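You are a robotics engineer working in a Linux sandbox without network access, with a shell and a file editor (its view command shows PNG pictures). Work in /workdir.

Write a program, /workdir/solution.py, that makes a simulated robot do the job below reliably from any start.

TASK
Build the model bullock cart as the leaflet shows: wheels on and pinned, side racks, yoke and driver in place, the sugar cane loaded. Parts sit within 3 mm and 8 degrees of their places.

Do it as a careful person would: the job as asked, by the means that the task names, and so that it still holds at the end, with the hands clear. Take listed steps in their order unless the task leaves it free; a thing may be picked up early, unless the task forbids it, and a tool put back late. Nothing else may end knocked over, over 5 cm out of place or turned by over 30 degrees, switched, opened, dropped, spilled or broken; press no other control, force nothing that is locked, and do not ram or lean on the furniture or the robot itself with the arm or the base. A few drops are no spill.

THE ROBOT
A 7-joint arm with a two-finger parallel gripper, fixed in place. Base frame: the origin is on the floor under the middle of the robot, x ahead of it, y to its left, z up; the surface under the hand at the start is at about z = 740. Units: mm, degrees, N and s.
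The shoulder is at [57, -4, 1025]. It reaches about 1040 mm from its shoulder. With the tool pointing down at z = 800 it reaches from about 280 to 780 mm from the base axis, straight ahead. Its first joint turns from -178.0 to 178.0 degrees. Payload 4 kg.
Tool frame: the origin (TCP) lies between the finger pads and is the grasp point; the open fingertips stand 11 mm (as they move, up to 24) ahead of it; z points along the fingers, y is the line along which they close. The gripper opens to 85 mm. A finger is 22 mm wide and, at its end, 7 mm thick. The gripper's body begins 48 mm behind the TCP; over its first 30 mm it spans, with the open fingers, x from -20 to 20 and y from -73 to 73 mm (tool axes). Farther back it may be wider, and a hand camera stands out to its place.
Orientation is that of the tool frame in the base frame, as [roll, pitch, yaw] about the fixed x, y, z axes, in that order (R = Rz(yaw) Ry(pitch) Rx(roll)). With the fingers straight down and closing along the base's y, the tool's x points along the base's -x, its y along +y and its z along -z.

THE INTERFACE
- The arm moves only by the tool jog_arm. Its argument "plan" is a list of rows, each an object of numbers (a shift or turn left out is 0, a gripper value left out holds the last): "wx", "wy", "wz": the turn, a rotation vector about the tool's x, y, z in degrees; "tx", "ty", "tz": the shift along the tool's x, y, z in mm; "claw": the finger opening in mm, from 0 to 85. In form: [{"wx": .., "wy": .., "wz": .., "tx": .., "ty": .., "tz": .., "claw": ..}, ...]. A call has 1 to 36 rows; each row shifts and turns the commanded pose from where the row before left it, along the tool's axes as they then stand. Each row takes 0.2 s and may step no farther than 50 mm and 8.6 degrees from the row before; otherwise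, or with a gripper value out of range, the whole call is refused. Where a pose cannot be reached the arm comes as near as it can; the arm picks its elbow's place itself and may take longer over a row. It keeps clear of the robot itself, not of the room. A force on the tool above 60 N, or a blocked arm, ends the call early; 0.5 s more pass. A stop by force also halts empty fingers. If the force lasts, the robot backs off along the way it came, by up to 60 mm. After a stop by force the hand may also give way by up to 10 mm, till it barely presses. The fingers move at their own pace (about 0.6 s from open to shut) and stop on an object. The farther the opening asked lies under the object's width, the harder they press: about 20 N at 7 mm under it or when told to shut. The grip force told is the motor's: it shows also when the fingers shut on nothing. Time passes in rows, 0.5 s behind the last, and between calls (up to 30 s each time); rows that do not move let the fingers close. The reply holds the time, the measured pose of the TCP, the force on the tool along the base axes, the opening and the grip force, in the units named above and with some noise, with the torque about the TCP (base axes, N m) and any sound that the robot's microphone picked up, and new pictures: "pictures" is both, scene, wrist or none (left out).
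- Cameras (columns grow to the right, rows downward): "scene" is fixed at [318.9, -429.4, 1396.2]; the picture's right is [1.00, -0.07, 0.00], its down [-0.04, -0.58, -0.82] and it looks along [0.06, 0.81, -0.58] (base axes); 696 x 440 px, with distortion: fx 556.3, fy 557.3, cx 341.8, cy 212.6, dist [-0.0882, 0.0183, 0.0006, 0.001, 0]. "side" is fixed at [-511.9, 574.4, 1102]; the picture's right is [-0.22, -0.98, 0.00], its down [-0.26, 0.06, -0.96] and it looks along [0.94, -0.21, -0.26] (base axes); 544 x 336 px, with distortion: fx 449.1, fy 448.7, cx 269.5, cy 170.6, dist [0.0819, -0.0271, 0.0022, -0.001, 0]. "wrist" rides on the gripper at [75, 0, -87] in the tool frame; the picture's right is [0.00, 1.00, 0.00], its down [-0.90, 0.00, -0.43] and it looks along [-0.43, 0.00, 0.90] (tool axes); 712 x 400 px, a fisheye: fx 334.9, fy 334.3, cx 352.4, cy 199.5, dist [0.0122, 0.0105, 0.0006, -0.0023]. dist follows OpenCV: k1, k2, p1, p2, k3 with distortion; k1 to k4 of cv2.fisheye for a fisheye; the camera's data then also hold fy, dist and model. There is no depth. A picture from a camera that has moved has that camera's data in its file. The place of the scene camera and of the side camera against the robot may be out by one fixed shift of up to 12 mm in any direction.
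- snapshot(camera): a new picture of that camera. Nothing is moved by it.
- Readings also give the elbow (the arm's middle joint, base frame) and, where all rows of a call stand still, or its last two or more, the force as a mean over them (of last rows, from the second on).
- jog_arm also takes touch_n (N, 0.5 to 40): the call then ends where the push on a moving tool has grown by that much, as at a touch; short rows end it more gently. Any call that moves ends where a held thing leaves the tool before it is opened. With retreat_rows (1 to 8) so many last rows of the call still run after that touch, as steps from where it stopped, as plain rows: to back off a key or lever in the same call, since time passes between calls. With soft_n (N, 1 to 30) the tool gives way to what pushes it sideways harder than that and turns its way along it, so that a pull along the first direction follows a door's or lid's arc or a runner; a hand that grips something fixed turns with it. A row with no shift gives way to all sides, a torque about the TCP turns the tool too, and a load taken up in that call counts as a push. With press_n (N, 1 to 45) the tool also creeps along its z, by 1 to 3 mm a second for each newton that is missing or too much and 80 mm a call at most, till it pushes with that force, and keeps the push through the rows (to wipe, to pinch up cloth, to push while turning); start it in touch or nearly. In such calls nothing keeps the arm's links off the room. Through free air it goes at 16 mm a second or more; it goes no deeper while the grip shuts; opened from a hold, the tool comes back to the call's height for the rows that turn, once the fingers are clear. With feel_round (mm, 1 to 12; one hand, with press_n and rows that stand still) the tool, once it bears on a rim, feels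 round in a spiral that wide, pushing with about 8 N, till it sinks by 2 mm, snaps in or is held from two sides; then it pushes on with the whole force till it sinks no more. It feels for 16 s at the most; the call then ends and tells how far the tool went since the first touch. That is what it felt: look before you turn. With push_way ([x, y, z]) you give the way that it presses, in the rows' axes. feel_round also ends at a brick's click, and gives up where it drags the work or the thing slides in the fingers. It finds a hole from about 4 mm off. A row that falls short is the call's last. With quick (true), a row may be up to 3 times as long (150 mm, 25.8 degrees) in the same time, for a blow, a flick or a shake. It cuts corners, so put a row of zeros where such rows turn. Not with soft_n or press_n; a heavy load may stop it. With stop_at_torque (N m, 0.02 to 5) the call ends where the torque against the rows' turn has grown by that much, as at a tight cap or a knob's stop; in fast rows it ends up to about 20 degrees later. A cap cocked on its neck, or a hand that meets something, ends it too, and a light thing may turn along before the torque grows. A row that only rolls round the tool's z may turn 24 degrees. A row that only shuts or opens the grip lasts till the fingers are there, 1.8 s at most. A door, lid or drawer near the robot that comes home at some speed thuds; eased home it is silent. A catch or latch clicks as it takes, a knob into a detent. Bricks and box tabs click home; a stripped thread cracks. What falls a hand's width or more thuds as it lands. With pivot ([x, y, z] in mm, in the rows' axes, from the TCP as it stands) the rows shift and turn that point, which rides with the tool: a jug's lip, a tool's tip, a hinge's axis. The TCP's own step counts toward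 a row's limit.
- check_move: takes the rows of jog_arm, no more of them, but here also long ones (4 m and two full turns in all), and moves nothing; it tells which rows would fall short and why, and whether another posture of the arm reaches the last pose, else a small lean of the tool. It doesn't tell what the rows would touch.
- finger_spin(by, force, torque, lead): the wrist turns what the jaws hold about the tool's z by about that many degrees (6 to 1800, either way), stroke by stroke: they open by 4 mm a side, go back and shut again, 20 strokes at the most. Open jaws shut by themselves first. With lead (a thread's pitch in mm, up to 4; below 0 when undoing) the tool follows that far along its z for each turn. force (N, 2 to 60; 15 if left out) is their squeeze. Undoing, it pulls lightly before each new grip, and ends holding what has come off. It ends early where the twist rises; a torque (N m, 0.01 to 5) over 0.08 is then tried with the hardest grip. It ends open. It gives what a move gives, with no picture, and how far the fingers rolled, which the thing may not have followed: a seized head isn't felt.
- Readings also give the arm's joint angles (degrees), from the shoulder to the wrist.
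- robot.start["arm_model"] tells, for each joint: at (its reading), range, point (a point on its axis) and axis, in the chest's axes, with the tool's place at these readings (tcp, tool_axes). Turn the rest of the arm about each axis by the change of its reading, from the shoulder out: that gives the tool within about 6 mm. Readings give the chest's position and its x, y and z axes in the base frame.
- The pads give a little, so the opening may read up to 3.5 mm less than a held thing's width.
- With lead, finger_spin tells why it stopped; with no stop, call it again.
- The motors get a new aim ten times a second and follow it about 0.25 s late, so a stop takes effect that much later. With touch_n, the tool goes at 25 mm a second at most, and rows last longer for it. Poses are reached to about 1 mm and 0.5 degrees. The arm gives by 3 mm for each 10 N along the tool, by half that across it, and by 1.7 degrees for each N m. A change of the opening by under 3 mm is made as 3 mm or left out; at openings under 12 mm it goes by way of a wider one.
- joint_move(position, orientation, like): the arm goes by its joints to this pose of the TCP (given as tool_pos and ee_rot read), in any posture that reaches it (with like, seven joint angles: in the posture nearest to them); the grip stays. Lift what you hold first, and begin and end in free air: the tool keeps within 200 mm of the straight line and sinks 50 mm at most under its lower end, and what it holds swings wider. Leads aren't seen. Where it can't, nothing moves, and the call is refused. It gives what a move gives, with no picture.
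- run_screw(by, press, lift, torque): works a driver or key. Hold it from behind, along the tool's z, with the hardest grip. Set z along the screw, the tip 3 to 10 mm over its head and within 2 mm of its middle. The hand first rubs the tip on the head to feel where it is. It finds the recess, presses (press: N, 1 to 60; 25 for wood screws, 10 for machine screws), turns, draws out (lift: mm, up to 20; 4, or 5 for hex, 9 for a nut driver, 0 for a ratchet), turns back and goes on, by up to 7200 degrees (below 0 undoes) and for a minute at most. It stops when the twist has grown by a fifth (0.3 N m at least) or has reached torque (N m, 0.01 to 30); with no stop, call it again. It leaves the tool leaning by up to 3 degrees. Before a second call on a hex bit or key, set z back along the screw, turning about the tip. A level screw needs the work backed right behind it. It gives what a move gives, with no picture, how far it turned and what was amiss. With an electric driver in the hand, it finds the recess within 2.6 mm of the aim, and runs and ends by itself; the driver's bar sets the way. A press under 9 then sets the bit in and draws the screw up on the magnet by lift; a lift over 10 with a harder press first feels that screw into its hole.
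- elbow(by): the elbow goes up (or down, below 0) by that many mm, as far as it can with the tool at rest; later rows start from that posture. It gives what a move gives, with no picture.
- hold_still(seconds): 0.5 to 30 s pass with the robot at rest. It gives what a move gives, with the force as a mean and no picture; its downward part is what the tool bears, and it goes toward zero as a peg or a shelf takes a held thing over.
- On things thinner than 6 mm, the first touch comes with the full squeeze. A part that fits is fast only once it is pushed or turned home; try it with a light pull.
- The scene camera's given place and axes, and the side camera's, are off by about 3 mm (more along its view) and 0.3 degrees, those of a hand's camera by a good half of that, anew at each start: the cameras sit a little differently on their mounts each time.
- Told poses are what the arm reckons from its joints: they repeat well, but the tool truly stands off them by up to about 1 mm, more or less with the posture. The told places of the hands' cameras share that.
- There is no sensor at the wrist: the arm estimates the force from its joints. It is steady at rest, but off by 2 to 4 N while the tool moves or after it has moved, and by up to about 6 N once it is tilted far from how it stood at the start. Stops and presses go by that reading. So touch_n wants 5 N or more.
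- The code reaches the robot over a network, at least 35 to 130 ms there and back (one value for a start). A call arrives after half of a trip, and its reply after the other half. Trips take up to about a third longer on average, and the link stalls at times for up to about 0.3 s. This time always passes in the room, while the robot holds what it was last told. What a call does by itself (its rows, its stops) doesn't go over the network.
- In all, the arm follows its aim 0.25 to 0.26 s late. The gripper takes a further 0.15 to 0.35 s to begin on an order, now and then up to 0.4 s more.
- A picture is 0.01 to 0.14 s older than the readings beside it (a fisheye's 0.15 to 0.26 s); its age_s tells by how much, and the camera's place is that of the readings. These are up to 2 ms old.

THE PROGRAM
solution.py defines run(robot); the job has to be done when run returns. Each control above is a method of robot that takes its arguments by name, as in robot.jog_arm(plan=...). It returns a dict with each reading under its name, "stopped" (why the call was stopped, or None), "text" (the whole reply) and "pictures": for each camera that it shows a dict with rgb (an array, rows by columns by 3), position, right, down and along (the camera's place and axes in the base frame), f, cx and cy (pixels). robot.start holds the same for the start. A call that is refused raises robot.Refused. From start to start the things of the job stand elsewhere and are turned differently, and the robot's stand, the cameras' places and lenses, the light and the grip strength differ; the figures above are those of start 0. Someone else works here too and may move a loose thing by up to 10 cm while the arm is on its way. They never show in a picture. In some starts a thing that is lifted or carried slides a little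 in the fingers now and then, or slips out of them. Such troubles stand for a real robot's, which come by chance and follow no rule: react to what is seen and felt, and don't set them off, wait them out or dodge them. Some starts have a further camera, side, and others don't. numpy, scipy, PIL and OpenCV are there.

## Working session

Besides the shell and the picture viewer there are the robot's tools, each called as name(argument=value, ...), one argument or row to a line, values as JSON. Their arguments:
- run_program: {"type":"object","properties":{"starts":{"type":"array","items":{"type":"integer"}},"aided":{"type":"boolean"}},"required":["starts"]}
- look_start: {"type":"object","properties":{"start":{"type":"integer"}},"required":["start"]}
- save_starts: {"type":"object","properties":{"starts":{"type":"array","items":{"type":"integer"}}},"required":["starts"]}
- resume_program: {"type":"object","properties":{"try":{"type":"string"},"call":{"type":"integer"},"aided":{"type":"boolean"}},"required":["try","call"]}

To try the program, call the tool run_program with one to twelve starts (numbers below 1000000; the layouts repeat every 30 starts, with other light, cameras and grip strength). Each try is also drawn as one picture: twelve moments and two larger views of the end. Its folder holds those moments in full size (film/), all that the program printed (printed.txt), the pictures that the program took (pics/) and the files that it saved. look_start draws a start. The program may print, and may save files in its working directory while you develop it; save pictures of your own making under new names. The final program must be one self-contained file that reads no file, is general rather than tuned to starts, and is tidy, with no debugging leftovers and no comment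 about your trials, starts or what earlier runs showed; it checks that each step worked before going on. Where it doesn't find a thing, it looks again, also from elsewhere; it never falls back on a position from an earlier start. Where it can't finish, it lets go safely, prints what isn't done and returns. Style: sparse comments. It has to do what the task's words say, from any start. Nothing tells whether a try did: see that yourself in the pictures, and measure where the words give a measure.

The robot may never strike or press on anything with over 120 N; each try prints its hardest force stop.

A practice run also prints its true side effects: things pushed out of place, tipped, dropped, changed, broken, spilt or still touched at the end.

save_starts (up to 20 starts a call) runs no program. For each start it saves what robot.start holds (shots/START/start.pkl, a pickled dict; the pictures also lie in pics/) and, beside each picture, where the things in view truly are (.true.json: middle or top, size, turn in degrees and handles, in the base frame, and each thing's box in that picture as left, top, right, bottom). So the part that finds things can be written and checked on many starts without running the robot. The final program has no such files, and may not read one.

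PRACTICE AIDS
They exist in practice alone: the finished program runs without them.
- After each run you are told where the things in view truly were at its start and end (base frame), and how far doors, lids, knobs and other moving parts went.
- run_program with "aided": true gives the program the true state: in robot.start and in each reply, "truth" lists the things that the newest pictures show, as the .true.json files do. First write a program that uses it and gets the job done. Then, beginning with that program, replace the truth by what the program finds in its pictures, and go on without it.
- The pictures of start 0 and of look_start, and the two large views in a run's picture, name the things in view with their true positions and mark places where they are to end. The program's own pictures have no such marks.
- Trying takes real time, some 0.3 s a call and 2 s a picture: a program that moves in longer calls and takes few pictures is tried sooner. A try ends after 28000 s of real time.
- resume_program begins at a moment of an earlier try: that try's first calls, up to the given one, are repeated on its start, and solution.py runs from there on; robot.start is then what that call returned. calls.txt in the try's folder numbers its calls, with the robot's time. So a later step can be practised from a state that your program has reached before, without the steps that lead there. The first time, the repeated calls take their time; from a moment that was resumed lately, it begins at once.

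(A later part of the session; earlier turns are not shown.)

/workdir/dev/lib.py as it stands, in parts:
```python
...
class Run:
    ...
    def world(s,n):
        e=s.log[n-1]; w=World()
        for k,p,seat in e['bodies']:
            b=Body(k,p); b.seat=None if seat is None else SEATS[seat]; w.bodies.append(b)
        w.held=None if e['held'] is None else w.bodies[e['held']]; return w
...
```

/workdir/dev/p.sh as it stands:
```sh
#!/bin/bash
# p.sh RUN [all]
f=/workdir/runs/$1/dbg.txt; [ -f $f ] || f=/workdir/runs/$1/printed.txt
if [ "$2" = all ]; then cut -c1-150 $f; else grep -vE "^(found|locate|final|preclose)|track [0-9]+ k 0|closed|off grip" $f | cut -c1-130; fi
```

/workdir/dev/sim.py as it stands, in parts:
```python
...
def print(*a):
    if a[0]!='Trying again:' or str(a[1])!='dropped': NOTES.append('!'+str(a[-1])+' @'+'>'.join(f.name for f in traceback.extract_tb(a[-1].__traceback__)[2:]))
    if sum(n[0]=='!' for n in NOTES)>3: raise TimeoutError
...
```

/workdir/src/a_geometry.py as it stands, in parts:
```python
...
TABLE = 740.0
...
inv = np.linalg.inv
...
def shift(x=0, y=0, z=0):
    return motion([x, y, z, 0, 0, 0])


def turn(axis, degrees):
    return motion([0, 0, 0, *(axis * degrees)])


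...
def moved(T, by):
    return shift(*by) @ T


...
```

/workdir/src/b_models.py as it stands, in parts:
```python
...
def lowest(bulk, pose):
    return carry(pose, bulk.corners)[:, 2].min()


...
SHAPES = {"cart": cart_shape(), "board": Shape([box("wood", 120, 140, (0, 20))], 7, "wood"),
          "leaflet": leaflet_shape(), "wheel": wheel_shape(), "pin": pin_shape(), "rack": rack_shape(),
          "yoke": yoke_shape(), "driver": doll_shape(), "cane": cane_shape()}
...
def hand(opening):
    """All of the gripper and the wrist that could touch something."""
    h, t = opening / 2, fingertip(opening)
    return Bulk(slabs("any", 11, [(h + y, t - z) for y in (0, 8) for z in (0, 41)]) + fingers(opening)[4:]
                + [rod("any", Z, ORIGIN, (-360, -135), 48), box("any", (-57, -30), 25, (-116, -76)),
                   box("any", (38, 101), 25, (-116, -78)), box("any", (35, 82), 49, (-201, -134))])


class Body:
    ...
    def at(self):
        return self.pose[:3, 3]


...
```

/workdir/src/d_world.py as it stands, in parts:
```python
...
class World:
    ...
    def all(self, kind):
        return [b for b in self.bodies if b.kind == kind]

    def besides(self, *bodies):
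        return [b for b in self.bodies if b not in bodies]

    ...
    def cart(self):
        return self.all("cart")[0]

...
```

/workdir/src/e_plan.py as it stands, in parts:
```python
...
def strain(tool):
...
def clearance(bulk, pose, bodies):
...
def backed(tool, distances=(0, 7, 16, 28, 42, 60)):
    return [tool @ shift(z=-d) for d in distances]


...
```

```bash
cd /workdir; ls runs | tail -20; cat dev/hooks.py; cat dev/lib.py; cat dev/show.py; cat dev/t17.py; cat dev/t43.py; cat dev/sim.py
```

```text
015_start127
015_start140
016_start121
016_start124
016_start126
016_start128
016_start129
016_start131
016_start132
016_start133
016_start134
016_start135
016_start137
016_start138
017_start152
017_start155
017_start160
017_start166
017_start169
017_start172
import pickle as _pickle, time as _time
LEVEL=1; LOG=[]; TRUTH=[None]; CALLS=[0]; T0=_time.time()
KIND={'model cart with bullocks':'cart','cart wheel':'wheel','brass linch pin':'pin','side rack':'rack','yoke':'yoke','driver doll':'driver','sugar cane bundle':'cane','load board':'board','wheel board':'board'}
np.set_printoptions(precision=1,suppress=True,linewidth=200)
OUT=[]
def dbg(*a,level=1):
    if level<=LEVEL: print(*a,flush=True)
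def truth_err(body,truth):
    T=[t for t in truth or [] if KIND.get(t['name'])==body.kind]
    if not T: return ''
    p=body.at+(body.pose[:3,:3]@[1,-89.7,46] if body.kind=='cart' else 0); t=min(T,key=lambda t:norm(t['centre']-p))
    return 'err %s tilt %.0f/%s'%((p-t['centre']).round(1),angle(body.pose[:3,2],Z),t['tilt'])
def dbg_fit(tag,body,fit,views):
    dbg(tag,body.kind,','.join(str(getattr(v,'n','')) for v in views),body.at.round(1),'NONE' if not fit else ' '.join('%.2f'%x for x in fit[1:]),truth_err(body,[t for t in getattr(views[-1],'truth',[])] or [t for v in views[::-1] for t in getattr(v,'truth',[])]))
def dbg_reply(reply):
    TRUTH[0]=reply.get('truth'); CALLS[0]+=1
    if reply.get('stopped'): dbg('   stop:',reply['stopped'][:60],reply['contact_force'],reply.get('sound') or '',level=2)
def dbg_view(b,view):
    view.n=len(LOG)+1; view.truth=TRUTH[0] or []
    LOG.append(dict(n=view.n,call=CALLS[0]-1,tool=view.tool,opening=view.opening,told=view.pose,rigid=True,focal=view.focal,centre=view.centre,dist=view.dist,mount=b.camera.mount,truth=view.truth,
        bodies=[(o.kind,o.pose,SEATS.index(o.seat) if o.seat else None) for o in b.world.bodies],held=b.world.bodies.index(b.held) if b.held else None,hold=b.hold,seeming=b.seeming,width=b.width))
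    _pickle.dump(LOG,open('log.pkl','wb'))
def dbg_pick(part,pick):
    dbg('PICK',part.kind,'call',CALLS[0]-1,'t %.0f'%(_time.time()-T0),'grip',[g is pick.grip for g in GRIPS[part.kind]].index(True),'open',pick.opening,'slope %.0f roll %.0f cost %.0f'%(angle(pick.tool[:3,2],-Z),wrist_roll(pick.tool),pick.cost))
def dbg_put(b,seat,put):
    T=b.arm.pose; dbg('PUT',seat.kind,'call',CALLS[0]-1,'drop',put.drop,'open',put.opening,'slope %.0f roll %.0f cost %.0f'%(angle(T[:3,2],-Z),b.arm.roll,put.cost))
def dbg_track(b,view,fits,pose):
    H=inv(view.tool)@pose; k=[f[1] is pose for f in fits].index(True)
    dbg('  track',view.n,'k',k,'%.2f/%.2f'%(fits[k][0],fits[0][0]),np.r_[(H-b.seeming)[:3,3],rotvec(H@inv(b.seeming))],truth_err(b.held,view.truth))
import glob,pickle,time,sys
exec(''.join(open(f).read() for f in sorted(glob.glob('/workdir/src/[a-f]_*.py'))))
exec(open('/workdir/dev/hooks.py').read())
KIND={'model cart with bullocks':'cart','cart wheel':'wheel','brass linch pin':'pin','side rack':'rack','yoke':'yoke','driver doll':'driver','sugar cane bundle':'cane','load board':'board','wheel board':'board'}
def load(f,cam=None):
    d=pickle.load(open(f,'rb')); T=np.eye(4); T[:3,:3]=d['R']; T[:3,3]=d['p']
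    v=View(cam or Camera(),d['pic'],T,d['w']); v.truth=d.get('truth') or []; v.name=f; return v
def truth_body(t):
    k=KIND.get(t['name'])
    if not k: return None
    T=shift(*t['centre'])@turn(Z,t['yaw'])
    if k=='cart': T=T@shift(-1,89.7,0); T[2,3]=740
    if k=='board': T[2,3]=740
    if k=='wheel': T=T@turn(Y,90) if t['centre'][2]>770 else T
    return Body(k,T)
def outline(v,bodies,im=None,sc=1,col=(0,255,255)):
    if im is None: im=cv2.resize(v.rgb.astype(np.uint8),None,fx=sc,fy=sc,interpolation=cv2.INTER_CUBIC)
    for b in bodies:
        p=v.edges(b,[o for o in bodies if o is not b],2)
        if not len(p): continue
        uv=v.project(carry(b.pose,p[:,:3])); m=misses_of(v,p,b.pose)
        for u,mm,r in zip(uv,m,p[:,8]):
            cv2.circle(im,(int(round((u[0]+.5)*sc-.5)),int(round((u[1]+.5)*sc-.5))),0 if sc<3 else 1,col if r and abs(mm)<1 else (255,0,255),-1)
    return im
def crop(v,b,bodies,size=300,pad=1.25):
    uv=v.project(carry(b.pose,b.shape.corners)); c=(uv.min(0)+uv.max(0))/2; h=max(np.ptp(uv,axis=0).max()*pad/2,20); sc=size/2/h
    M=np.array([[sc,0,size/2-sc*c[0]],[0,sc,size/2-sc*c[1]]])
    im=cv2.warpAffine(v.rgb.astype(np.uint8),M,(size,size),flags=cv2.INTER_CUBIC)
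    p=v.edges(b,[o for o in bodies if o is not b],2)
    if len(p):
        uv=v.project(carry(b.pose,p[:,:3]))@M[:,:2].T+M[:,2]; m=misses_of(v,p,b.pose)
        for u,mm,r in zip(uv,m,p[:,8]): cv2.circle(im,(int(round(u[0])),int(round(u[1]))),1,(0,255,255) if r and abs(mm)<1 else (255,0,255),-1)
    return im
def save(name,ims,cols=3):
    h=max(i.shape[0] for i in ims); w=max(i.shape[1] for i in ims)
    ims=[cv2.copyMakeBorder(i,0,h-i.shape[0],0,w-i.shape[1],0) for i in ims]
    while len(ims)%cols: ims.append(ims[0]*0)
    cv2.imwrite(f'/workdir/pics/{name}.png',np.vstack([np.hstack(ims[k:k+cols]) for k in range(0,len(ims),cols)])[:,:,::-1])
def from_start(s,cam=None):
    T=shift(*s['tool_pos']); T[:3,:3]=Rotation.from_euler('xyz',s['ee_rot'],degrees=True).as_matrix()
    return View(cam or Camera(),s['pictures']['wrist'],T,s['gripper_width'])
def dims(groups,spread,prior=1.0,show=True):
    """groups: list of (body, views, others); fits the bounds of every solid and one pose per group"""
    shape=groups[0][0].shape; S=shape.solids; lo=np.array([s.corners.min(0) for s in S]); hi=np.array([s.corners.max(0) for s in S])
    n=6*len(S); N=n+6*len(groups); Js=[];ms=[];ws=[]
    for g,(b,views,others) in enumerate(groups):
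        for v in views:
            p=v.edges(b,others,3)
            if not len(p): continue
            k=np.argmin([abs(s.distance(p[:,:3]))+(9 if s.colour==0 else 0) for s in S],axis=0); f=(p[:,:3]-lo[k])/(hi[k]-lo[k])
            m=misses_of(v,p,b.pose); J=np.zeros((len(p),N),np.float32)
            for a in range(3):
                q=p.copy(); q[:,a]+=.01; d=(misses_of(v,q,b.pose)-m)/.01
                J[np.arange(len(p)),6*k+2*a]=d*(1-f[:,a]); J[np.arange(len(p)),6*k+2*a+1]=d*f[:,a]
            for a in range(6): J[:,n+6*g+a]=(misses_of(v,p,b.pose@motion(.01*np.eye(6)[a]))-m)/.01
            Js.append(J);ms.append(m);ws.append(p[:,7]*p[:,8])
    J=np.vstack(Js);m=np.concatenate(ms);w0=np.concatenate(ws); x=np.zeros(N); P=np.r_[np.full(n,prior),np.tile(spread,len(groups))]**-2.
    for it in range(8):
        r=m+J@x; w=w0/(1+(r/max(.4,1.5-it*.3))**2)/.25/8; H=J.T@(w[:,None]*J).astype(np.float32)+np.diag(P); x=-np.linalg.solve(H,J.T@(w*m))
    print('median miss',np.median(abs(m)).round(3),'->',np.median(abs(m+J@x)).round(3))
    info=np.diag(H)
    for i,s in enumerate(S):
        if s.colour==0: continue
        o=np.c_[lo[i],hi[i]].ravel()
        print('%-7s'%list(PALETTE)[s.colour],' '.join(('%7.2f(%+.1f)'%(o[j]+x[6*i+j],x[6*i+j]) if info[6*i+j]>8 else '%7.1f(  ? )'%o[j]) for j in range(6)))
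    return x[n:].reshape(-1,6)
def start_views(st):
    c=Camera(); S=[load(f'/workdir/runs/007_start{st}/survey{k}.pkl',c) for k in range(5)]; calibrate(c,S); return c,S
def near_groups(st,c):
    G={}
    for f in sorted(glob.glob(f'/workdir/runs/007_start{st}/near_*.pkl')): G.setdefault(f.split('near_')[1].rsplit('_',1)[0],[]).append(load(f,c))
    return G
def tilt_modes(t,b):
    return [b.pose] if t['tilt']<5 or b.kind in('cart','board') else None
def rect(v,T,xr,yr,sc,step=10):
    A,B=np.meshgrid(np.arange(xr[0],xr[1],1/sc),np.arange(yr[1],yr[0],-1/sc))
    im=np.clip(sample(v.rgb,v.project(carry(T,np.stack([A,B,0*A],-1).reshape(-1,3))).reshape(*A.shape,2)),0,255).astype(np.uint8)
    for x in range(int(np.ceil(xr[0]/step))*step,int(xr[1])+1,step):
        u=int(round((x-xr[0])*sc)); im[::4,u:u+1]=(0,255,255); cv2.putText(im,str(x),(u+1,10),0,.35,(0,0,0),1)
    for y in range(int(np.ceil(yr[0]/step))*step,int(yr[1])+1,step):
        w=int(round((yr[1]-y)*sc)); im[w:w+1,::4]=(0,255,255); cv2.putText(im,str(y),(1,w-1),0,.35,(0,0,0),1)
    return im
class Run:
    def __init__(s,name):
        s.dir=glob.glob(f'/workdir/runs/{name}*')[0]; s.log=pickle.load(open(s.dir+'/log.pkl','rb')); s.cam=Camera()
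        s.files=sorted(glob.glob(s.dir+'/pics/*_wrist.png'))[-len(s.log):]
        V=[s.view(n) for n in range(1,min(6,len(s.log)))]
        if not s.log[0].get('rigid'): calibrate(s.cam,V)
    def view(s,n):
        e=s.log[n-1]; T=e['told']
        if e.get('rigid'): s.cam.mount=s.log[-1]['mount']
        pic=dict(rgb=cv2.imread(s.files[n-1])[:,:,::-1].copy(),position=T[:3,3],along=T[:3,2],right=T[:3,0],f=e['focal'][0],fy=e['focal'][1],cx=e['centre'][0],cy=e['centre'][1],dist=e['dist'])
        v=View(s.cam,pic,e['tool'],e['opening']); v.n=n; v.truth=e['truth']; return v
    def world(s,n):
        e=s.log[n-1]; w=World()
        for k,p,seat in e['bodies']:
            b=Body(k,p); b.seat=None if seat is None else SEATS[seat]; w.bodies.append(b)
        w.held=None if e['held'] is None else w.bodies[e['held']]; return w
def nearest(w,kind,v): return min(w.all(kind),key=lambda b:norm(b.at-v.tool[:3,3]))
exec(open('/workdir/dev/lib.py').read())
# show.py run kind|full n...
r=Run(sys.argv[1]); ims=[]
for n in map(int,sys.argv[3:]):
    v=r.view(n); w=r.world(n)
    ims.append(outline(v,w.bodies) if sys.argv[2]=='full' else crop(v,w.held if w.held and w.held.kind==sys.argv[2] else nearest(w,sys.argv[2],v),w.bodies,330,2.0))
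save('m',ims,2 if sys.argv[2]=='full' else min(len(ims),4))
exec(open('/workdir/dev/lib.py').read())
r=Run(sys.argv[1]); ns=list(map(int,sys.argv[3:])); V=[r.view(n) for n in ns]; w=r.world(ns[-1]); LEVEL=2
b=nearest(w,sys.argv[2],V[-1]); t0=time.time(); f=w.locate(b,V); print('%.1fs'%(time.time()-t0))
save('m',[crop(v,b,w.bodies,330,2.0) for v in V],len(V))
exec(open('/workdir/dev/lib.py').read())
def shape():
    solids = [box("blue", 3.2, 51.7, (-12.8, -5.6)), box("blue", 4, 51.7, (12.5, 23.1))]
    solids += [rod("blue", Z, (0, 40 * s, 0), (-22.5, -12.8), 2.7) for s in SIDES]
    solids += [rod("yellow", Z, (0, y, 0), (-5.6, 12.5), 2.7) for y in np.linspace(-46.5,46.5,8)]
    return Shape(solids, 2.5, "blue", [UPRIGHT])
sh=shape(); G=[]; ims=[]
for name,groups in (('017_start152',((63,64),(65,66),(73,74),(75,76,77),(83,84,85),(54,55,56),(61,62))),('017_start166',((63,64),(67,68,69),(73,74),(54,55,56),(61,62))),('017_start169',((63,64),(70,71),(77,78),(79,80),(54,55,56),(61,62)))):
    r=Run(name)
    for ns in groups:
        V=[r.view(n) for n in ns]; w=r.world(ns[-1]+1); b=nearest(w,'rack',V[-1]); O=[o for o in w.besides(b)]
        c=Body('rack',rested('rack',b.pose,25),sh); t=min([t for t in V[-1].truth if 'rack' in t['name']],key=lambda t:norm(t['centre']-c.at)); c.pose[2,3]=t['centre'][2]
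        o=refine(c,V,O,[3,3,1,.1,.1,4],(8,5,3,2)); print(name,ns,'%.2f'%o,c.at-t['centre']); G.append((c,V,O)); ims.append(crop(V[-1],c,O+[c],300,1.2))
print(dims(G,[1,1,1,.2,.2,.2]).round(1))
save('m',ims[:15],5)
exec(open('/workdir/dev/lib.py').read())
import json,os,signal,traceback
def _to(*a): raise TimeoutError
signal.signal(signal.SIGALRM,_to)
LEVEL=0; NOTES=[]
def dbg(*a,level=1):
    if a[0] in('ASIDE','DRAW'): NOTES.append(a[0]+' '+(a[1]+str(np.round(a[2][:3]).astype(int).tolist()).replace(' ','') if a[0]=='ASIDE' else str(a[1].round())))
def dbg_pick(part,pick):
    k=[g is pick.grip for g in GRIPS[part.kind]].index(True)
    if pick.grip.cost>=25 or pick.opening<pick.grip.width+9: NOTES.append('%s:g%d/%d°/+%d'%(part.kind,k,angle(pick.tool[:3,2],-Z),pick.opening-pick.grip.width))
def dbg_put(b,seat,put):
    if put.drop>4 or put.cost>60: NOTES.append('put %s d%d c%d'%(seat.kind,put.drop,put.cost))
dbg_fit=dbg_reply=lambda *a:None
def layout(i,r):
    th={(t['name'],tuple(t['centre'])):t for f in glob.glob(f'/workdir/shots/{i}/pics/*.true.json') for t in json.load(open(f))['things']}
    B=[]
    for t in th.values():
        b=truth_body(t)
        if 'leaflet' in t['name']: b=Body('leaflet',shift(*t['centre'][:2],740)@turn(Z,t['yaw'])@shift(0,-68,0))
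        if not b: continue
        if b.kind in('pin','driver') and t['tilt']>45: b.pose=b.pose@turn(Y,90)
        if b.kind=='wheel' and 753<t['centre'][2]<770: b.pose=shift(*b.at[:2],752)
        B.append(b)
    if os.path.exists(f'/workdir/dev/worlds/{i}.pkl'):
        R=[Body(*o) for o in pickle.load(open(f'/workdir/dev/worlds/{i}.pkl','rb'))]
        for o in R:
            if o.shape.rests:
                o.pose=rested(o.kind,o.pose,5)
                t=min([t for t in B if t.kind==o.kind],key=lambda t:norm(t.at-o.at),default=None)
                if t is not None and norm(t.at-o.at)<25: o.pose[:3,3]=t.at
        return R
    cart=[b for b in B if b.kind=='cart'][0]
    if not any(b.kind=='leaflet' for b in B): B.append(Body('leaflet',cart.pose@shift(-20,170,0)))
    if sum(b.kind=='board' for b in B)<2:
        p=max([b for b in B if b.kind=='pin'],key=lambda b:b.at[2]); B.append(Body('board',shift(p.at[0]+81,p.at[1]+25,740)@turn(Z,-45)))
    return B
def settle_at(b,pose,others):
    """lowers a pose till it rests"""
    pose=pose.copy(); pose[2,3]+=TABLE+130-lowest(b.shape,pose)
    while clearance(b.shape,pose,others)>0.6: pose[2,3]-=0.5
    return pose
class Robot:
    class Refused(Exception): pass
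    def __init__(s): s.T=unpolar([45,450,1100,0,0,90]); s.w=85; s.roll=90; s.start=s.reply(); s.calls=0; s.width=0; s.unreach=0
    def reply(s):
        r=wrist_roll(s.T); s.roll=s.roll if r is None else s.roll+wrap(r-s.roll)
        return {'tool_pos':s.T[:3,3],'ee_rot':Rotation.from_matrix(s.T[:3,:3]).as_euler('xyz',degrees=True),'gripper_width':s.w,'joint angles':[0]*6+[s.roll],'stopped':None}
    def jog_arm(s,plan,**o):
        s.calls+=1
        for r in plan:
            s.T=s.T@motion([r.get(k,0) for k in('tx','ty','tz','wx','wy','wz')])
            if 'claw' in r: s.w=r['claw'] or s.width
            if wrist_roll(s.T) is None: s.unreach+=1
            s.reply()
        return s.reply()
class W(World):
    def locate(s,b,v,radius=0): return True
    def review(s,*a): pass
    def discover(s,v): pass
    def gone(s,*a): return []
    def fit(s,kind,pose,*a): return Fit(pose,1,1,1,1)
class V:
    def explain(s,*a): pass
class Sim(Builder):
    pics=0; turnedyet=False; drop=None
    def prepare(s): pass
    def search(s,k): pass
    def look(s):
        s.pics+=1
        if s.held: s.held.pose=s.arm.pose@s.hold
        return V()
    def reach(s,pick): s.robot.width=pick.grip.width; Builder.reach(s,pick)
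    def close(s,part,grip):
        s.arm.claw(0); s.held,s.hold,s.width=part,inv(grip.pose),s.arm.opening; part.seat,part.doubted,s.tries_in_grip=None,False,0; part.tried=[]
    def track(s,v):
        if s.drop==s.held.kind and s.r.random()<.5:
            p=s.held; s.drop=None; others=s.world.besides(p)
            for k in range(200):
                rest=p.shape.rests[-1] if p.kind not in ROUND else UPRIGHT if p.kind=='wheel' else turn(Y,90)
                if p.kind=='rack': rest=turn(Y,90)
                pose=settle_at(p,shift(*(p.at[:2]+s.r.normal(0,30+k/4,2)),0)@turn(Z,s.r.uniform(0,360))@rest,others)
                h=lowest(p.shape,pose)-TABLE
                if h<22 and all(abs(clearance(p.shape,moved(pose,d),others)-clearance(p.shape,pose,others))<.5 for d in(X*8,-X*8,Y*8,-Y*8)): break
            p.pose=squared(p.kind,pose); s.held=None; NOTES.append('DROP %s %s'%(p.kind,(inv(s.world.cart.pose)@pose)[:3,3].round().tolist())); raise Trouble('dropped')
    def let_go(s,o):
        p=Builder.let_go(s,o)
        if any(norm(p.at[:2]-b.at[:2])<130 for b in s.world.all('board')): p.pose=settle_at(p,rested(p.kind,p.pose,44),s.world.all('board'))
        return p
    def axle_height(s,ready): s.arm.line(ready); return ready[2,3]
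    def push_wheel(s,seat,d): s.arm.line(moved(s.arm.pose,seat.on(s.world.cart.pose).way*d)); return 0
    def gaze_error(s,doll): s.turnedyet^=True; return s.r.uniform(-180,180) if s.turnedyet else 0
def print(*a):
    if a[0]!='Trying again:' or str(a[1])!='dropped': NOTES.append('!'+str(a[-1])+' @'+'>'.join(f.name for f in traceback.extract_tb(a[-1].__traceback__)[2:]))
    if sum(n[0]=='!' for n in NOTES)>3: raise TimeoutError
for arg in sys.argv[1:]:
    i,seed=(list(map(int,arg.split(':')))+[0])[:2]; r=np.random.default_rng(seed*100+i); NOTES.clear(); t0=time.time()
    b=Sim(Robot()); b.r=r; b.world=W(); b.world.bodies=layout(i,r); b.camera.mount=frame(np.array([75,0,-87.]),np.array([-.43,0,.9]),Y)
    for o in b.world.bodies: o.pose=squared(o.kind,o.pose)
    if seed%3==1:
        L=[o for o in b.world.bodies if o.kind in('cart','wheel','pin','driver') and lowest(o.shape,o.pose)<TABLE+3]; o=b.world.cart if r.random()<.6 else L[r.integers(len(L))]
        for k in range(200):
            pose=nudge(o.pose,[*(turn(Z,r.uniform(0,360))[:2,0]*r.uniform(50,100)),0,0,0,r.uniform(-15,15)])
            if clearance(o.shape,moved(pose,Z*6),b.world.besides(o))>5: NOTES.append('MOVED %s %s'%(o.kind,((pose-o.pose)[:3,3]@b.world.cart.pose[:3,:3])[:2].round().tolist())); o.pose=pose; break
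    if seed%3==2: b.drop=os.environ.get('DROP') or ['wheel','pin','rack','yoke','driver','cane'][(i+seed//3)%6]
    miss=b.world.missing(); signal.alarm(int(os.environ.get('T',110)))
    try: res=b.build()
    except TimeoutError:
        res='timeout'; NOTES.append('TIMEOUT '+'>'.join(f.name for f in traceback.extract_tb(sys.exc_info()[2])))
    signal.alarm(0)
    sys.stdout.write('%s %s %.0fs pics %d unreach %d %s | %s\n'%(arg,'FAIL' if res else 'ok',time.time()-t0,b.pics,b.robot.unreach,miss or '','; '.join(n for k,n in enumerate(NOTES) if n not in NOTES[max(0,k-1):k]))); sys.stdout.flush()
    pickle.dump([(o.kind,o.pose,SEATS.index(o.seat) if o.seat else None) for o in b.world.bodies],open('/tmp/simworld_%s.pkl'%arg,'wb'))
```

```bash
cd /workdir; dev/p.sh 017_start172 | sed -n 1,220p
```

```text
PICK wheel call 16 t 106 grip 0 open 28 slope 0 roll -30 cost 4
  seeming 9 0.99 [-0.4 -0.1  0.4 -0.2 -0.1  0.2]
PUT wheel call 31 drop 0 open 24 slope 0 roll -4 cost 11
  touch-down -0.5 True
  push 7.0 gained 7.1 [ 0.3 -0.4 -0.7]
  push 37.8 gained 38.0 [ 0.3 -0.3  0.3]
  seated? wheel [ 0.7 -0.5 -1.5] 0.0
PICK wheel call 53 t 202 grip 0 open 28 slope 0 roll -20 cost 4
  seeming 20 0.89 [-0.2 -0.1  0.3 -0.3 -0.1  0.4]
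PUT wheel call 68 drop 0 open 24 slope 0 roll 15 cost 12
  touch-down -1.0 True
  push 7.0 gained 6.9 [-0.1 -0.1 -0.3]
  push 38.0 gained 38.1 [-0.3  0.4 -0.3]
  seated? wheel [-1.2  0.  -0.6] 0.3
PICK pin call 90 t 321 grip 1 open 28 slope 0 roll -8 cost 5
  seeming 31 0.87 [ 0.1 -0.   0.6  0.4 -0.5  0. ]
PUT pin call 103 drop 0 open 24 slope 1 roll 92 cost 25
  peck [0. 0.] left -0.1 [-0.2  0.9] False
  seated? pin [-1.2  0.5 -1.5] 1.3
PICK pin call 120 t 410 grip 2 open 28 slope 0 roll 9 cost 69
  seeming 40 0.82 [ 0.2 -0.3  0.2 -0.1  0.  -0. ]
PUT pin call 138 drop 4 open 24 slope 0 roll 78 cost 39
  peck [0. 0.] left 0.2 [0.3 0.1] False
  seated? pin [ 0.4  1.1 -0.9] 0.8
PICK rack call 155 t 499 grip 2 open 24 slope 1 roll 33 cost 4
  seeming 49 0.91 [-0.1 -0.2  0.4  0.5 -0.7 -0.1]
UPSET rack 2 [542.8 298.6 767.1]
Trying again: upset
PICK rack call 182 t 575 grip 2 open 24 slope 1 roll 28 cost 4
  seeming 57 0.89 [-0.3 -0.1  0.5 -0.1 -0.6 -0.1]
PUT rack call 195 drop 0 open 20 slope 0 roll 4 cost 15
  peck [0. 0.] left -0.7 [ 0.1 -1.1] False
  seated? rack [-0.3 -1.  -1.6] 1.1
ASIDE rack [0. 1. 0.] [ 0.   0.  71.7]
PICK rack call 220 t 733 grip 20 open 45 slope 28 roll 127 cost 31
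  seeming 70 0.54 [-1.4 -0.   4.1  3.9 -0.4  2.4]
  track 71 k 3 2.08/1.98 [-2.6 -0.   5.2  0.1  0.3  0. ] err [-0.9 -0.3  3.5] tilt 95/90
  SLID
PUT rack call 236 drop 0 open 48 slope 62 roll 46 cost 39
ASIDE rack [0. 1. 0.] [-60.  -70.   71.7]
PICK rack call 253 t 840 grip 28 open 52 slope 46 roll 53 cost 18
  seeming 81 0.94 [-0.2 -0.2 -0.1  2.   0.6  1.7]
Trying again: the way for the rack isn't free
ASIDE rack [0. 1. 0.] [ 60.  -70.   71.7]
  track 83 k 4 1.84/1.79 [-0.   0.2  6.8 -0.1 -0.1 -0.1] err [-0.6  0.1 -0.4] tilt 90/87
  SLID
  track 84 k 3 1.94/1.90 [-1.7  0.  -1.5  0.  -0.1  0.1] err [ 4.1 -3.2 -5.1] tilt 90/90
  SLID
PUT rack call 268 drop 0 open 48 slope 46 roll 46 cost 21
Trying again: no grip suits the rack
ASIDE rack [0. 1. 0.] [ 0.   0.  71.7]
PICK rack call 297 t 980 grip 13 open 24 slope 45 roll -37 cost 18
  seeming 97 0.88 [-0.3 -0.1  0.3 -0.1 -0.2 -0. ]
Trying again: the rack slipped out of the fingers
ASIDE rack [0. 1. 0.] [ 0.   0.  71.7]
PICK rack call 329 t 1100 grip 23 open 52 slope 28 roll 71 cost 19
  seeming 109 0.95 [ 0.4 -0.1  0.7 -2.   0.9 -0.6]
PUT rack call 349 drop 0 open 48 slope 63 roll 41 cost 33
ASIDE rack [0. 1. 0.] [ 0.   0.  71.7]
PICK rack call 366 t 1189 grip 27 open 52 slope 45 roll 55 cost 18
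  seeming 120 0.83 [-1.7 -0.3  0.5 -0.3  0.7 -0.7]
  track 123 k 3 1.92/1.88 [ 2.6  0.   2.8 -0.1 -0.2  0.1] err [-3.1 -4.   2.6] tilt 90/90
  SLID
PUT rack call 386 drop 0 open 48 slope 45 roll -59 cost 20
PICK rack call 395 t 1269 grip 9 open 24 slope 65 roll 22 cost 34
  seeming 127 0.86 [ 0.1 -0.1 -1.1 -0.1 -0.2 -0.1]
  track 129 k 3 1.82/1.62 [-4.6  0.1  9.8 -0.1  0.1  0.1] err [-2.2 -2.2  1.8] tilt 0/1
  SLID
PUT rack call 410 drop 0 open 20 slope 25 roll 3 cost 14
  peck [0. 0.] left 2.2 [-0.1  0.2] False
  seated? rack [-1.5  3.   9.4] 1.3
Trying again: the rack doesn't sit right
PICK rack call 432 t 1356 grip 3 open 24 slope 1 roll 2 cost 5
  seeming 139 0.92 [-0.  -0.2  0.2  0.2 -0.2  0.1]
PUT rack call 449 drop 0 open 20 slope 0 roll 2 cost 16
  peck [0. 0.] left 0.8 [-0.1 -0. ] False
  seated? rack [ 0.1 -0.5 -0.5] 0.8
PICK yoke call 466 t 1426 grip 0 open 34 slope 1 roll -48 cost 5
  seeming 148 0.93 [ 0.1 -0.2 -0.6 -0.8  0.   0.1]
UPSET yoke 0 [471.8 186.8 801. ]
Trying again: upset
Trying again: the yoke can't be set aside
Trying again: the yoke can't be set aside
Trying again: the yoke can't be set aside
Trying again: the yoke can't be set aside
Trying again: the yoke can't be set aside
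Not done (the yoke can't be set aside); still to fit: yoke, driver, cane
```

```bash
cd /workdir; export OMP_NUM_THREADS=1 OPENBLAS_NUM_THREADS=1; dev/p.sh 017_start172 all | tail -42; tail -30 runs/017_start172/calls.txt | head -5; ls runs/017_start172; python dev/show.py 017_start172 full 149 150 151 152 153 154
```

```text
locate rack 131,132 [491.8 409.7 840.2] 0.34 0.86 0.84 0.95 err [-0.2  0.7 -0.8] tilt 1/0
locate cart 131,132 [470.5 426.3 739.9] 0.51 0.88 0.86 0.91 err [ 0.5  0.6 -0. ] tilt 0/0
  seated? rack [-1.5  3.   9.4] 1.3
Trying again: the rack doesn't sit right
locate rack 136,137 [492.3 409.4 841. ] 0.34 0.75 0.54 0.95 err [ 0.3  0.4 -0. ] tilt 1/0
PICK rack call 432 t 1356 grip 3 open 24 slope 1 roll 2 cost 5
preclose rack 136,137,138 [492.4 409.1 840.3] 0.46 0.80 0.61 0.96 err [ 0.4  0.1 -0.7] tilt 1/0
  closed 8.0
  off grip [-0.7  0.3  1.2  0.7  0.   0.1]
  seeming 139 0.92 [-0.  -0.2  0.2  0.2 -0.2  0.1]
  track 140 k 0 2.13/2.13 [-0.   0.  -0.  -0.  -0.1 -0. ] err [-0.4 -0.1 -1.3] tilt 1/1
  track 141 k 0 2.07/2.07 [-0.   0.  -0.   0.  -0.1  0.1] err [ 0.1  0.2 -1.6] tilt 0/0
locate cart 141 [470.6 426.5 739.2] 0.20 0.89 0.87 0.92 err [ 0.3  0.8 -0.9] tilt 0/0
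  track 142 k 0 2.19/2.19 [-0.  -0.  -0.   0.  -0.1 -0. ] err [ 0.1  0.3 -0.8] tilt 0/0
locate cart 141,142 [470.3 426.  738.6] 0.35 0.86 0.83 0.87 err [ 0.2  0.3 -1.5] tilt 0/0
PUT rack call 449 drop 0 open 20 slope 0 roll 2 cost 16
  peck [0. 0.] left 0.8 [-0.1 -0. ] False
locate rack 143,144 [490.5 406.  830.2] 0.34 0.59 0.50 0.96 err [-0.5 -0.  -0.8] tilt 1/0
locate cart 143,144 [470.7 426.1 739.7] 0.53 0.85 0.83 0.92 err [ 0.6  0.3 -0.3] tilt 0/0
  seated? rack [ 0.1 -0.5 -0.5] 0.8
locate yoke 145,146 [561.8 121.5 774.6] 0.48 0.93 0.85 0.98 err [0.8 0.5 0.6] tilt 1/0
PICK yoke call 466 t 1426 grip 0 open 34 slope 1 roll -48 cost 5
preclose yoke 145,146,147 [561.5 121.5 774.4] 0.69 0.93 0.86 0.90 err [0.5 0.5 0.4] tilt 1/0
  closed 18.0
  off grip [-0.2  0.4  0.8  1.   0.2  0. ]
  seeming 148 0.93 [ 0.1 -0.2 -0.6 -0.8  0.   0.1]
  track 149 k 0 2.18/2.18 [ 0.  -0.1  0.   0.1 -0.1 -0.1] err [-0.1 -0.2 -0.8] tilt 0/0
UPSET yoke 0 [471.8 186.8 801. ]
Trying again: upset
found yoke 150,151,152 [496.4 199.6 747.7] 0.78 0.88 0.87 0.96 err [-1.6  0.6  1.7] tilt 3/0
locate yoke 153,154 [497.3 199.2 746.8] 0.53 0.91 0.90 0.98 err [-0.7  0.2  0.8] tilt 1/0
locate yoke 155,156 [497.  199.5 747.2] 0.53 0.91 0.88 0.99 err [-1.   0.5  1.2] tilt 1/0
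Trying again: the yoke can't be set aside
locate yoke 160,161 [496.9 199.2 747. ] 0.53 0.90 0.89 0.98 err [-1.1  0.2  1. ] tilt 1/0
Trying again: the yoke can't be set aside
locate yoke 165,166 [497.3 199.1 746.2] 0.53 0.91 0.90 0.96 err [-0.7  0.1  0.2] tilt 1/0
Trying again: the yoke can't be set aside
locate yoke 170,171 [497.5 199.  745.7] 0.53 0.91 0.90 0.93 err [-0.5 -0.  -0.3] tilt 0/0
Trying again: the yoke can't be set aside
locate yoke 175,176 [497.5 199.1 746. ] 0.53 0.90 0.88 0.94 err [-0.5  0.1 -0. ] tilt 1/0
Trying again: the yoke can't be set aside
Not done (the yoke can't be set aside); still to fit: yoke, driver, cane
508 1019.7 s jog_arm
509 1021.2 s jog_arm
510 1022.3 s jog_arm
511 1023.8 s jog_arm
512 1024.8 s jog_arm
calls.txt
dbg.txt
film
film.png
log.pkl
pics
printed.txt
solution.py
```

View /workdir/pics/m.png

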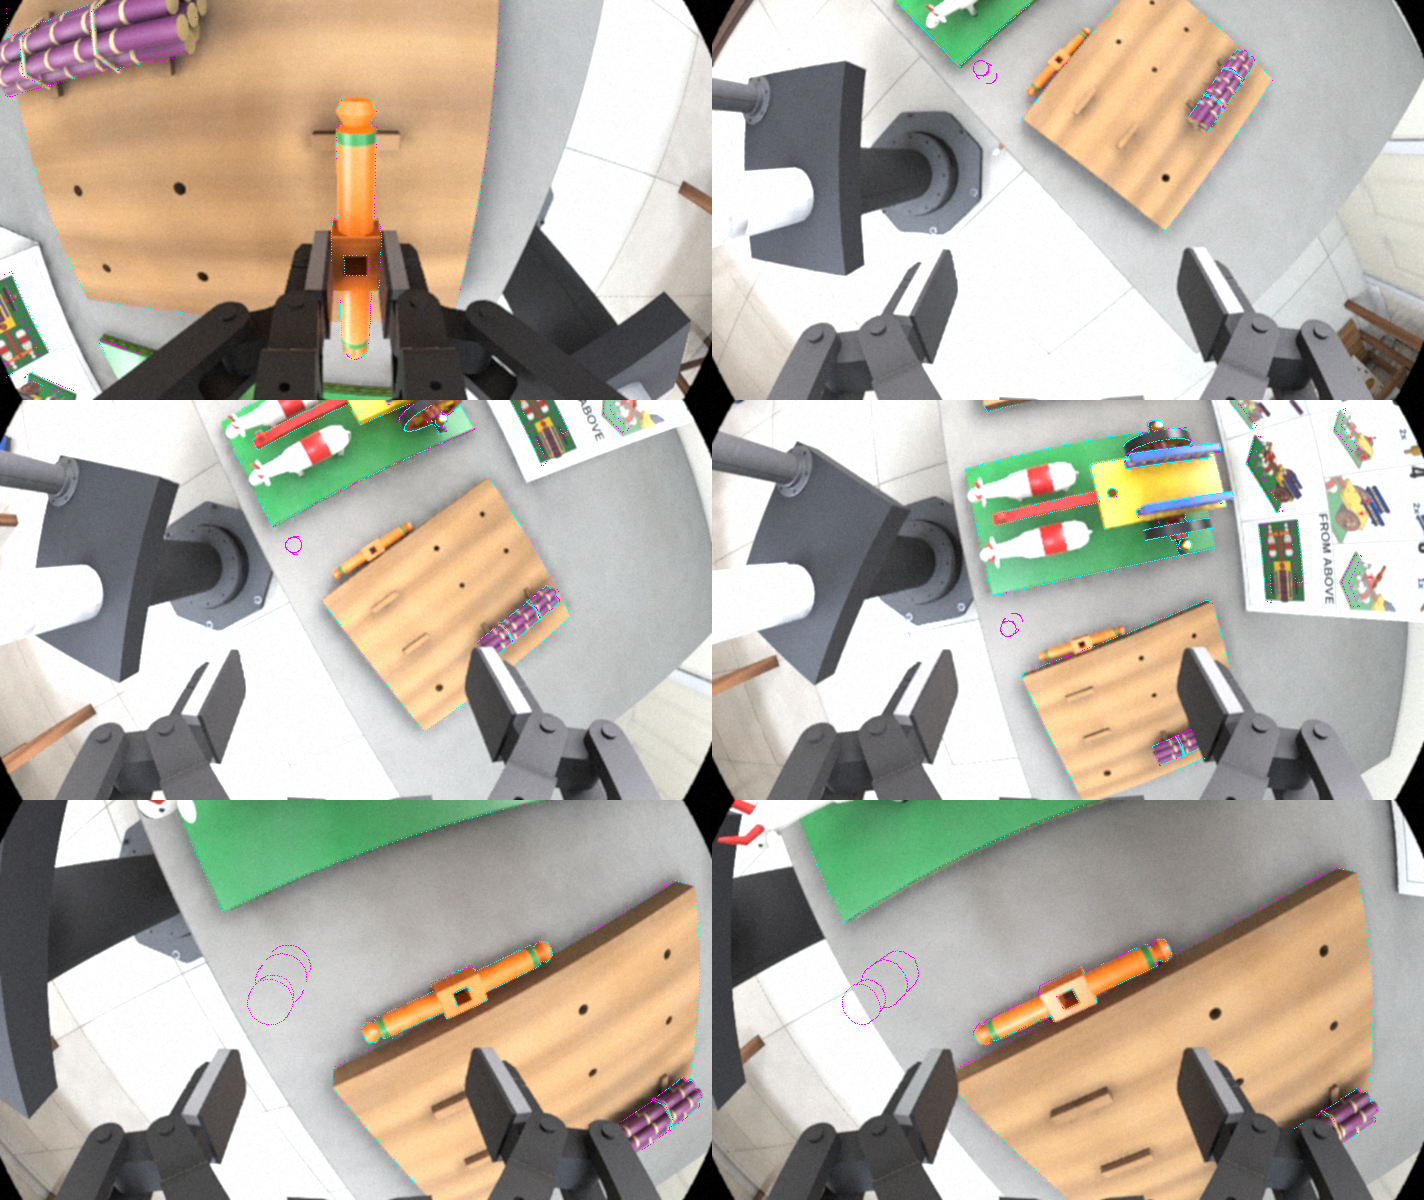

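```bash
cd /workdir; export OMP_NUM_THREADS=1 OPENBLAS_NUM_THREADS=1; cat > dev/t50.py <<'E'
exec(open('/workdir/dev/lib.py').read())
r=Run(sys.argv[1]); name=sys.argv[2]; last=None
for e in r.log:
    T=[t for t in e['truth'] if name in t['name']]
    s=[(np.round(t['centre']).tolist(),t['tilt']) for t in T]
    if s and s!=last: print(e['n'],e['call'],s,e['tool'][:3,3].round()); last=s
    if s: lastn=e['n']
print('last seen',lastn)
E
python dev/t50.py 017_start172 driver; cat runs/017_start172/printed.txt | tail
```

```text
1 4 [([404.0, 175.0, 770.0], 0)] [ 571.  123. 1080.]
150 484 [([280.0, 88.0, 12.0], 90)] [ 512.   24. 1080.]
last seen 176
Trying again: no grip suits the rack
Trying again: the rack slipped out of the fingers
Trying again: the rack doesn't sit right
Trying again: upset
Trying again: the yoke can't be set aside
Trying again: the yoke can't be set aside
Trying again: the yoke can't be set aside
Trying again: the yoke can't be set aside
Trying again: the yoke can't be set aside
Not done (the yoke can't be set aside); still to fit: yoke, driver, cane
```

```bash
cd /workdir; export OMP_NUM_THREADS=1 OPENBLAS_NUM_THREADS=1; cat > /tmp/a.py <<'E'
exec(open('/workdir/dev/lib.py').read())
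r=Run('017_start172')
print([e['n'] for e in r.log if any('driver' in t['name'] for t in e['truth'])])
w=r.world(149); part=w.held; O=w.besides(part); rr=np.random.default_rng(int(w.cart.at[0])); hold=r.log[148]['hold']
d=w.all('driver')[0]; print(d.at)
for k in range(3000):
    tilt=turn(X,62)
    pose=w.cart.pose@shift(rr.uniform(90,260),rr.uniform(-200,60),0)@turn(Z,rr.uniform(0,360))@tilt
    pose[2,3]+=TABLE+60-lowest(part.shape,pose)
    tool=pose@inv(hold)
    if strain(tool)<60 and min(clearance(SHAPES['wheel'],shift(*pose[:2,3],TABLE+h),[o for o in O if o.kind!='board']) for h in (35,50))>15:
        while clearance(hand(50),tool,O)>6 and clearance(part.shape,tool@hold,O)>4: tool=moved(tool,-Z)
        if strain(tool@shift(z=-40))<99 and clearance(hand(50),tool,O)>4: break
print(k,tool.round(2))
for op in (18,50,85):
    print(op,[round(clearance(hand(op),t,[d]),1) for t in backed(tool)])
print([ (o.kind,round(clearance(hand(50),tool,[o]),1)) for o in O])
print(r.log[149]['tool'])
E
python /tmp/a.py; sed -n 470,486p runs/017_start172/calls.txt
```

```text
[1, 2, 3, 4, 5, 6, 7, 8, 9, 10, 11, 12, 13, 14, 15, 16, 17, 18, 19, 20, 21, 22, 23, 24, 25, 26, 27, 28, 29, 30, 31, 32, 33, 34, 35, 36, 37, 38, 39, 40, 41, 42, 43, 44, 45, 46, 47, 48, 49, 50, 51, 52, 53, 54, 55, 56, 57, 58, 59, 60, 61, 62, 63, 64, 65, 66, 67, 68, 69, 70, 71, 72, 73, 74, 75, 76, 77, 78, 79, 80, 81, 82, 83, 84, 85, 86, 87, 88, 89, 90, 91, 92, 93, 94, 95, 96, 97, 98, 99, 100, 101, 102, 103, 104, 105, 106, 107, 108, 109, 110, 111, 112, 113, 114, 115, 116, 117, 118, 119, 120, 121, 122, 123, 124, 125, 126, 127, 128, 129, 130, 131, 132, 133, 134, 135, 136, 137, 138, 139, 140, 141, 142, 143, 144, 145, 146, 147, 148, 149, 150, 151, 152, 153, 154, 155, 156, 157, 158, 159, 160, 161, 162, 163, 164, 165, 166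, 167, 168, 169, 170, 171, 172, 173, 174, 175, 176]
[404.  175.6 769.1]
0 [[  0.9   0.2  -0.3 478.9]
 [  0.4  -0.4   0.8 169.7]
 [ -0.   -0.9  -0.5 810.8]
 [  0.    0.    0.    1. ]]
18 [20.0, 20.0, 20.0, 20.0, 20.0, 20.0]
50 [20.0, 20.0, 20.0, 20.0, 20.0, 20.0]
85 [np.float64(19.8), 20.0, 20.0, 20.0, 20.0, 20.0]
[('cart', 20.0), ('board', 20.0), ('board', np.float64(11.4)), ('leaflet', 20.0), ('cane', 20.0), ('rack', 20.0), ('wheel', 20.0), ('wheel', 20.0), ('driver', 20.0), ('pin', 20.0), ('pin', 20.0), ('rack', 20.0)]
[[  -0.     1.    -0.   512. ]
 [   0.9    0.     0.3   24.2]
 [   0.3    0.    -0.9 1080.2]
 [   0.     0.     0.     1. ]]
470 948.3 s jog_arm
471 949.0 s jog_arm
472 951.8 s jog_arm
473 952.7 s jog_arm
474 954.7 s jog_arm
475 955.6 s jog_arm
476 957.8 s jog_arm
477 958.8 s jog_arm
478 966.3 s jog_arm
479 968.5 s jog_arm
480 969.8 s jog_arm
481 971.5 s jog_arm
482 973.1 s jog_arm
483 978.1 s jog_arm
484 979.0 s jog_arm
485 980.4 s jog_arm
486 981.4 s jog_arm
```

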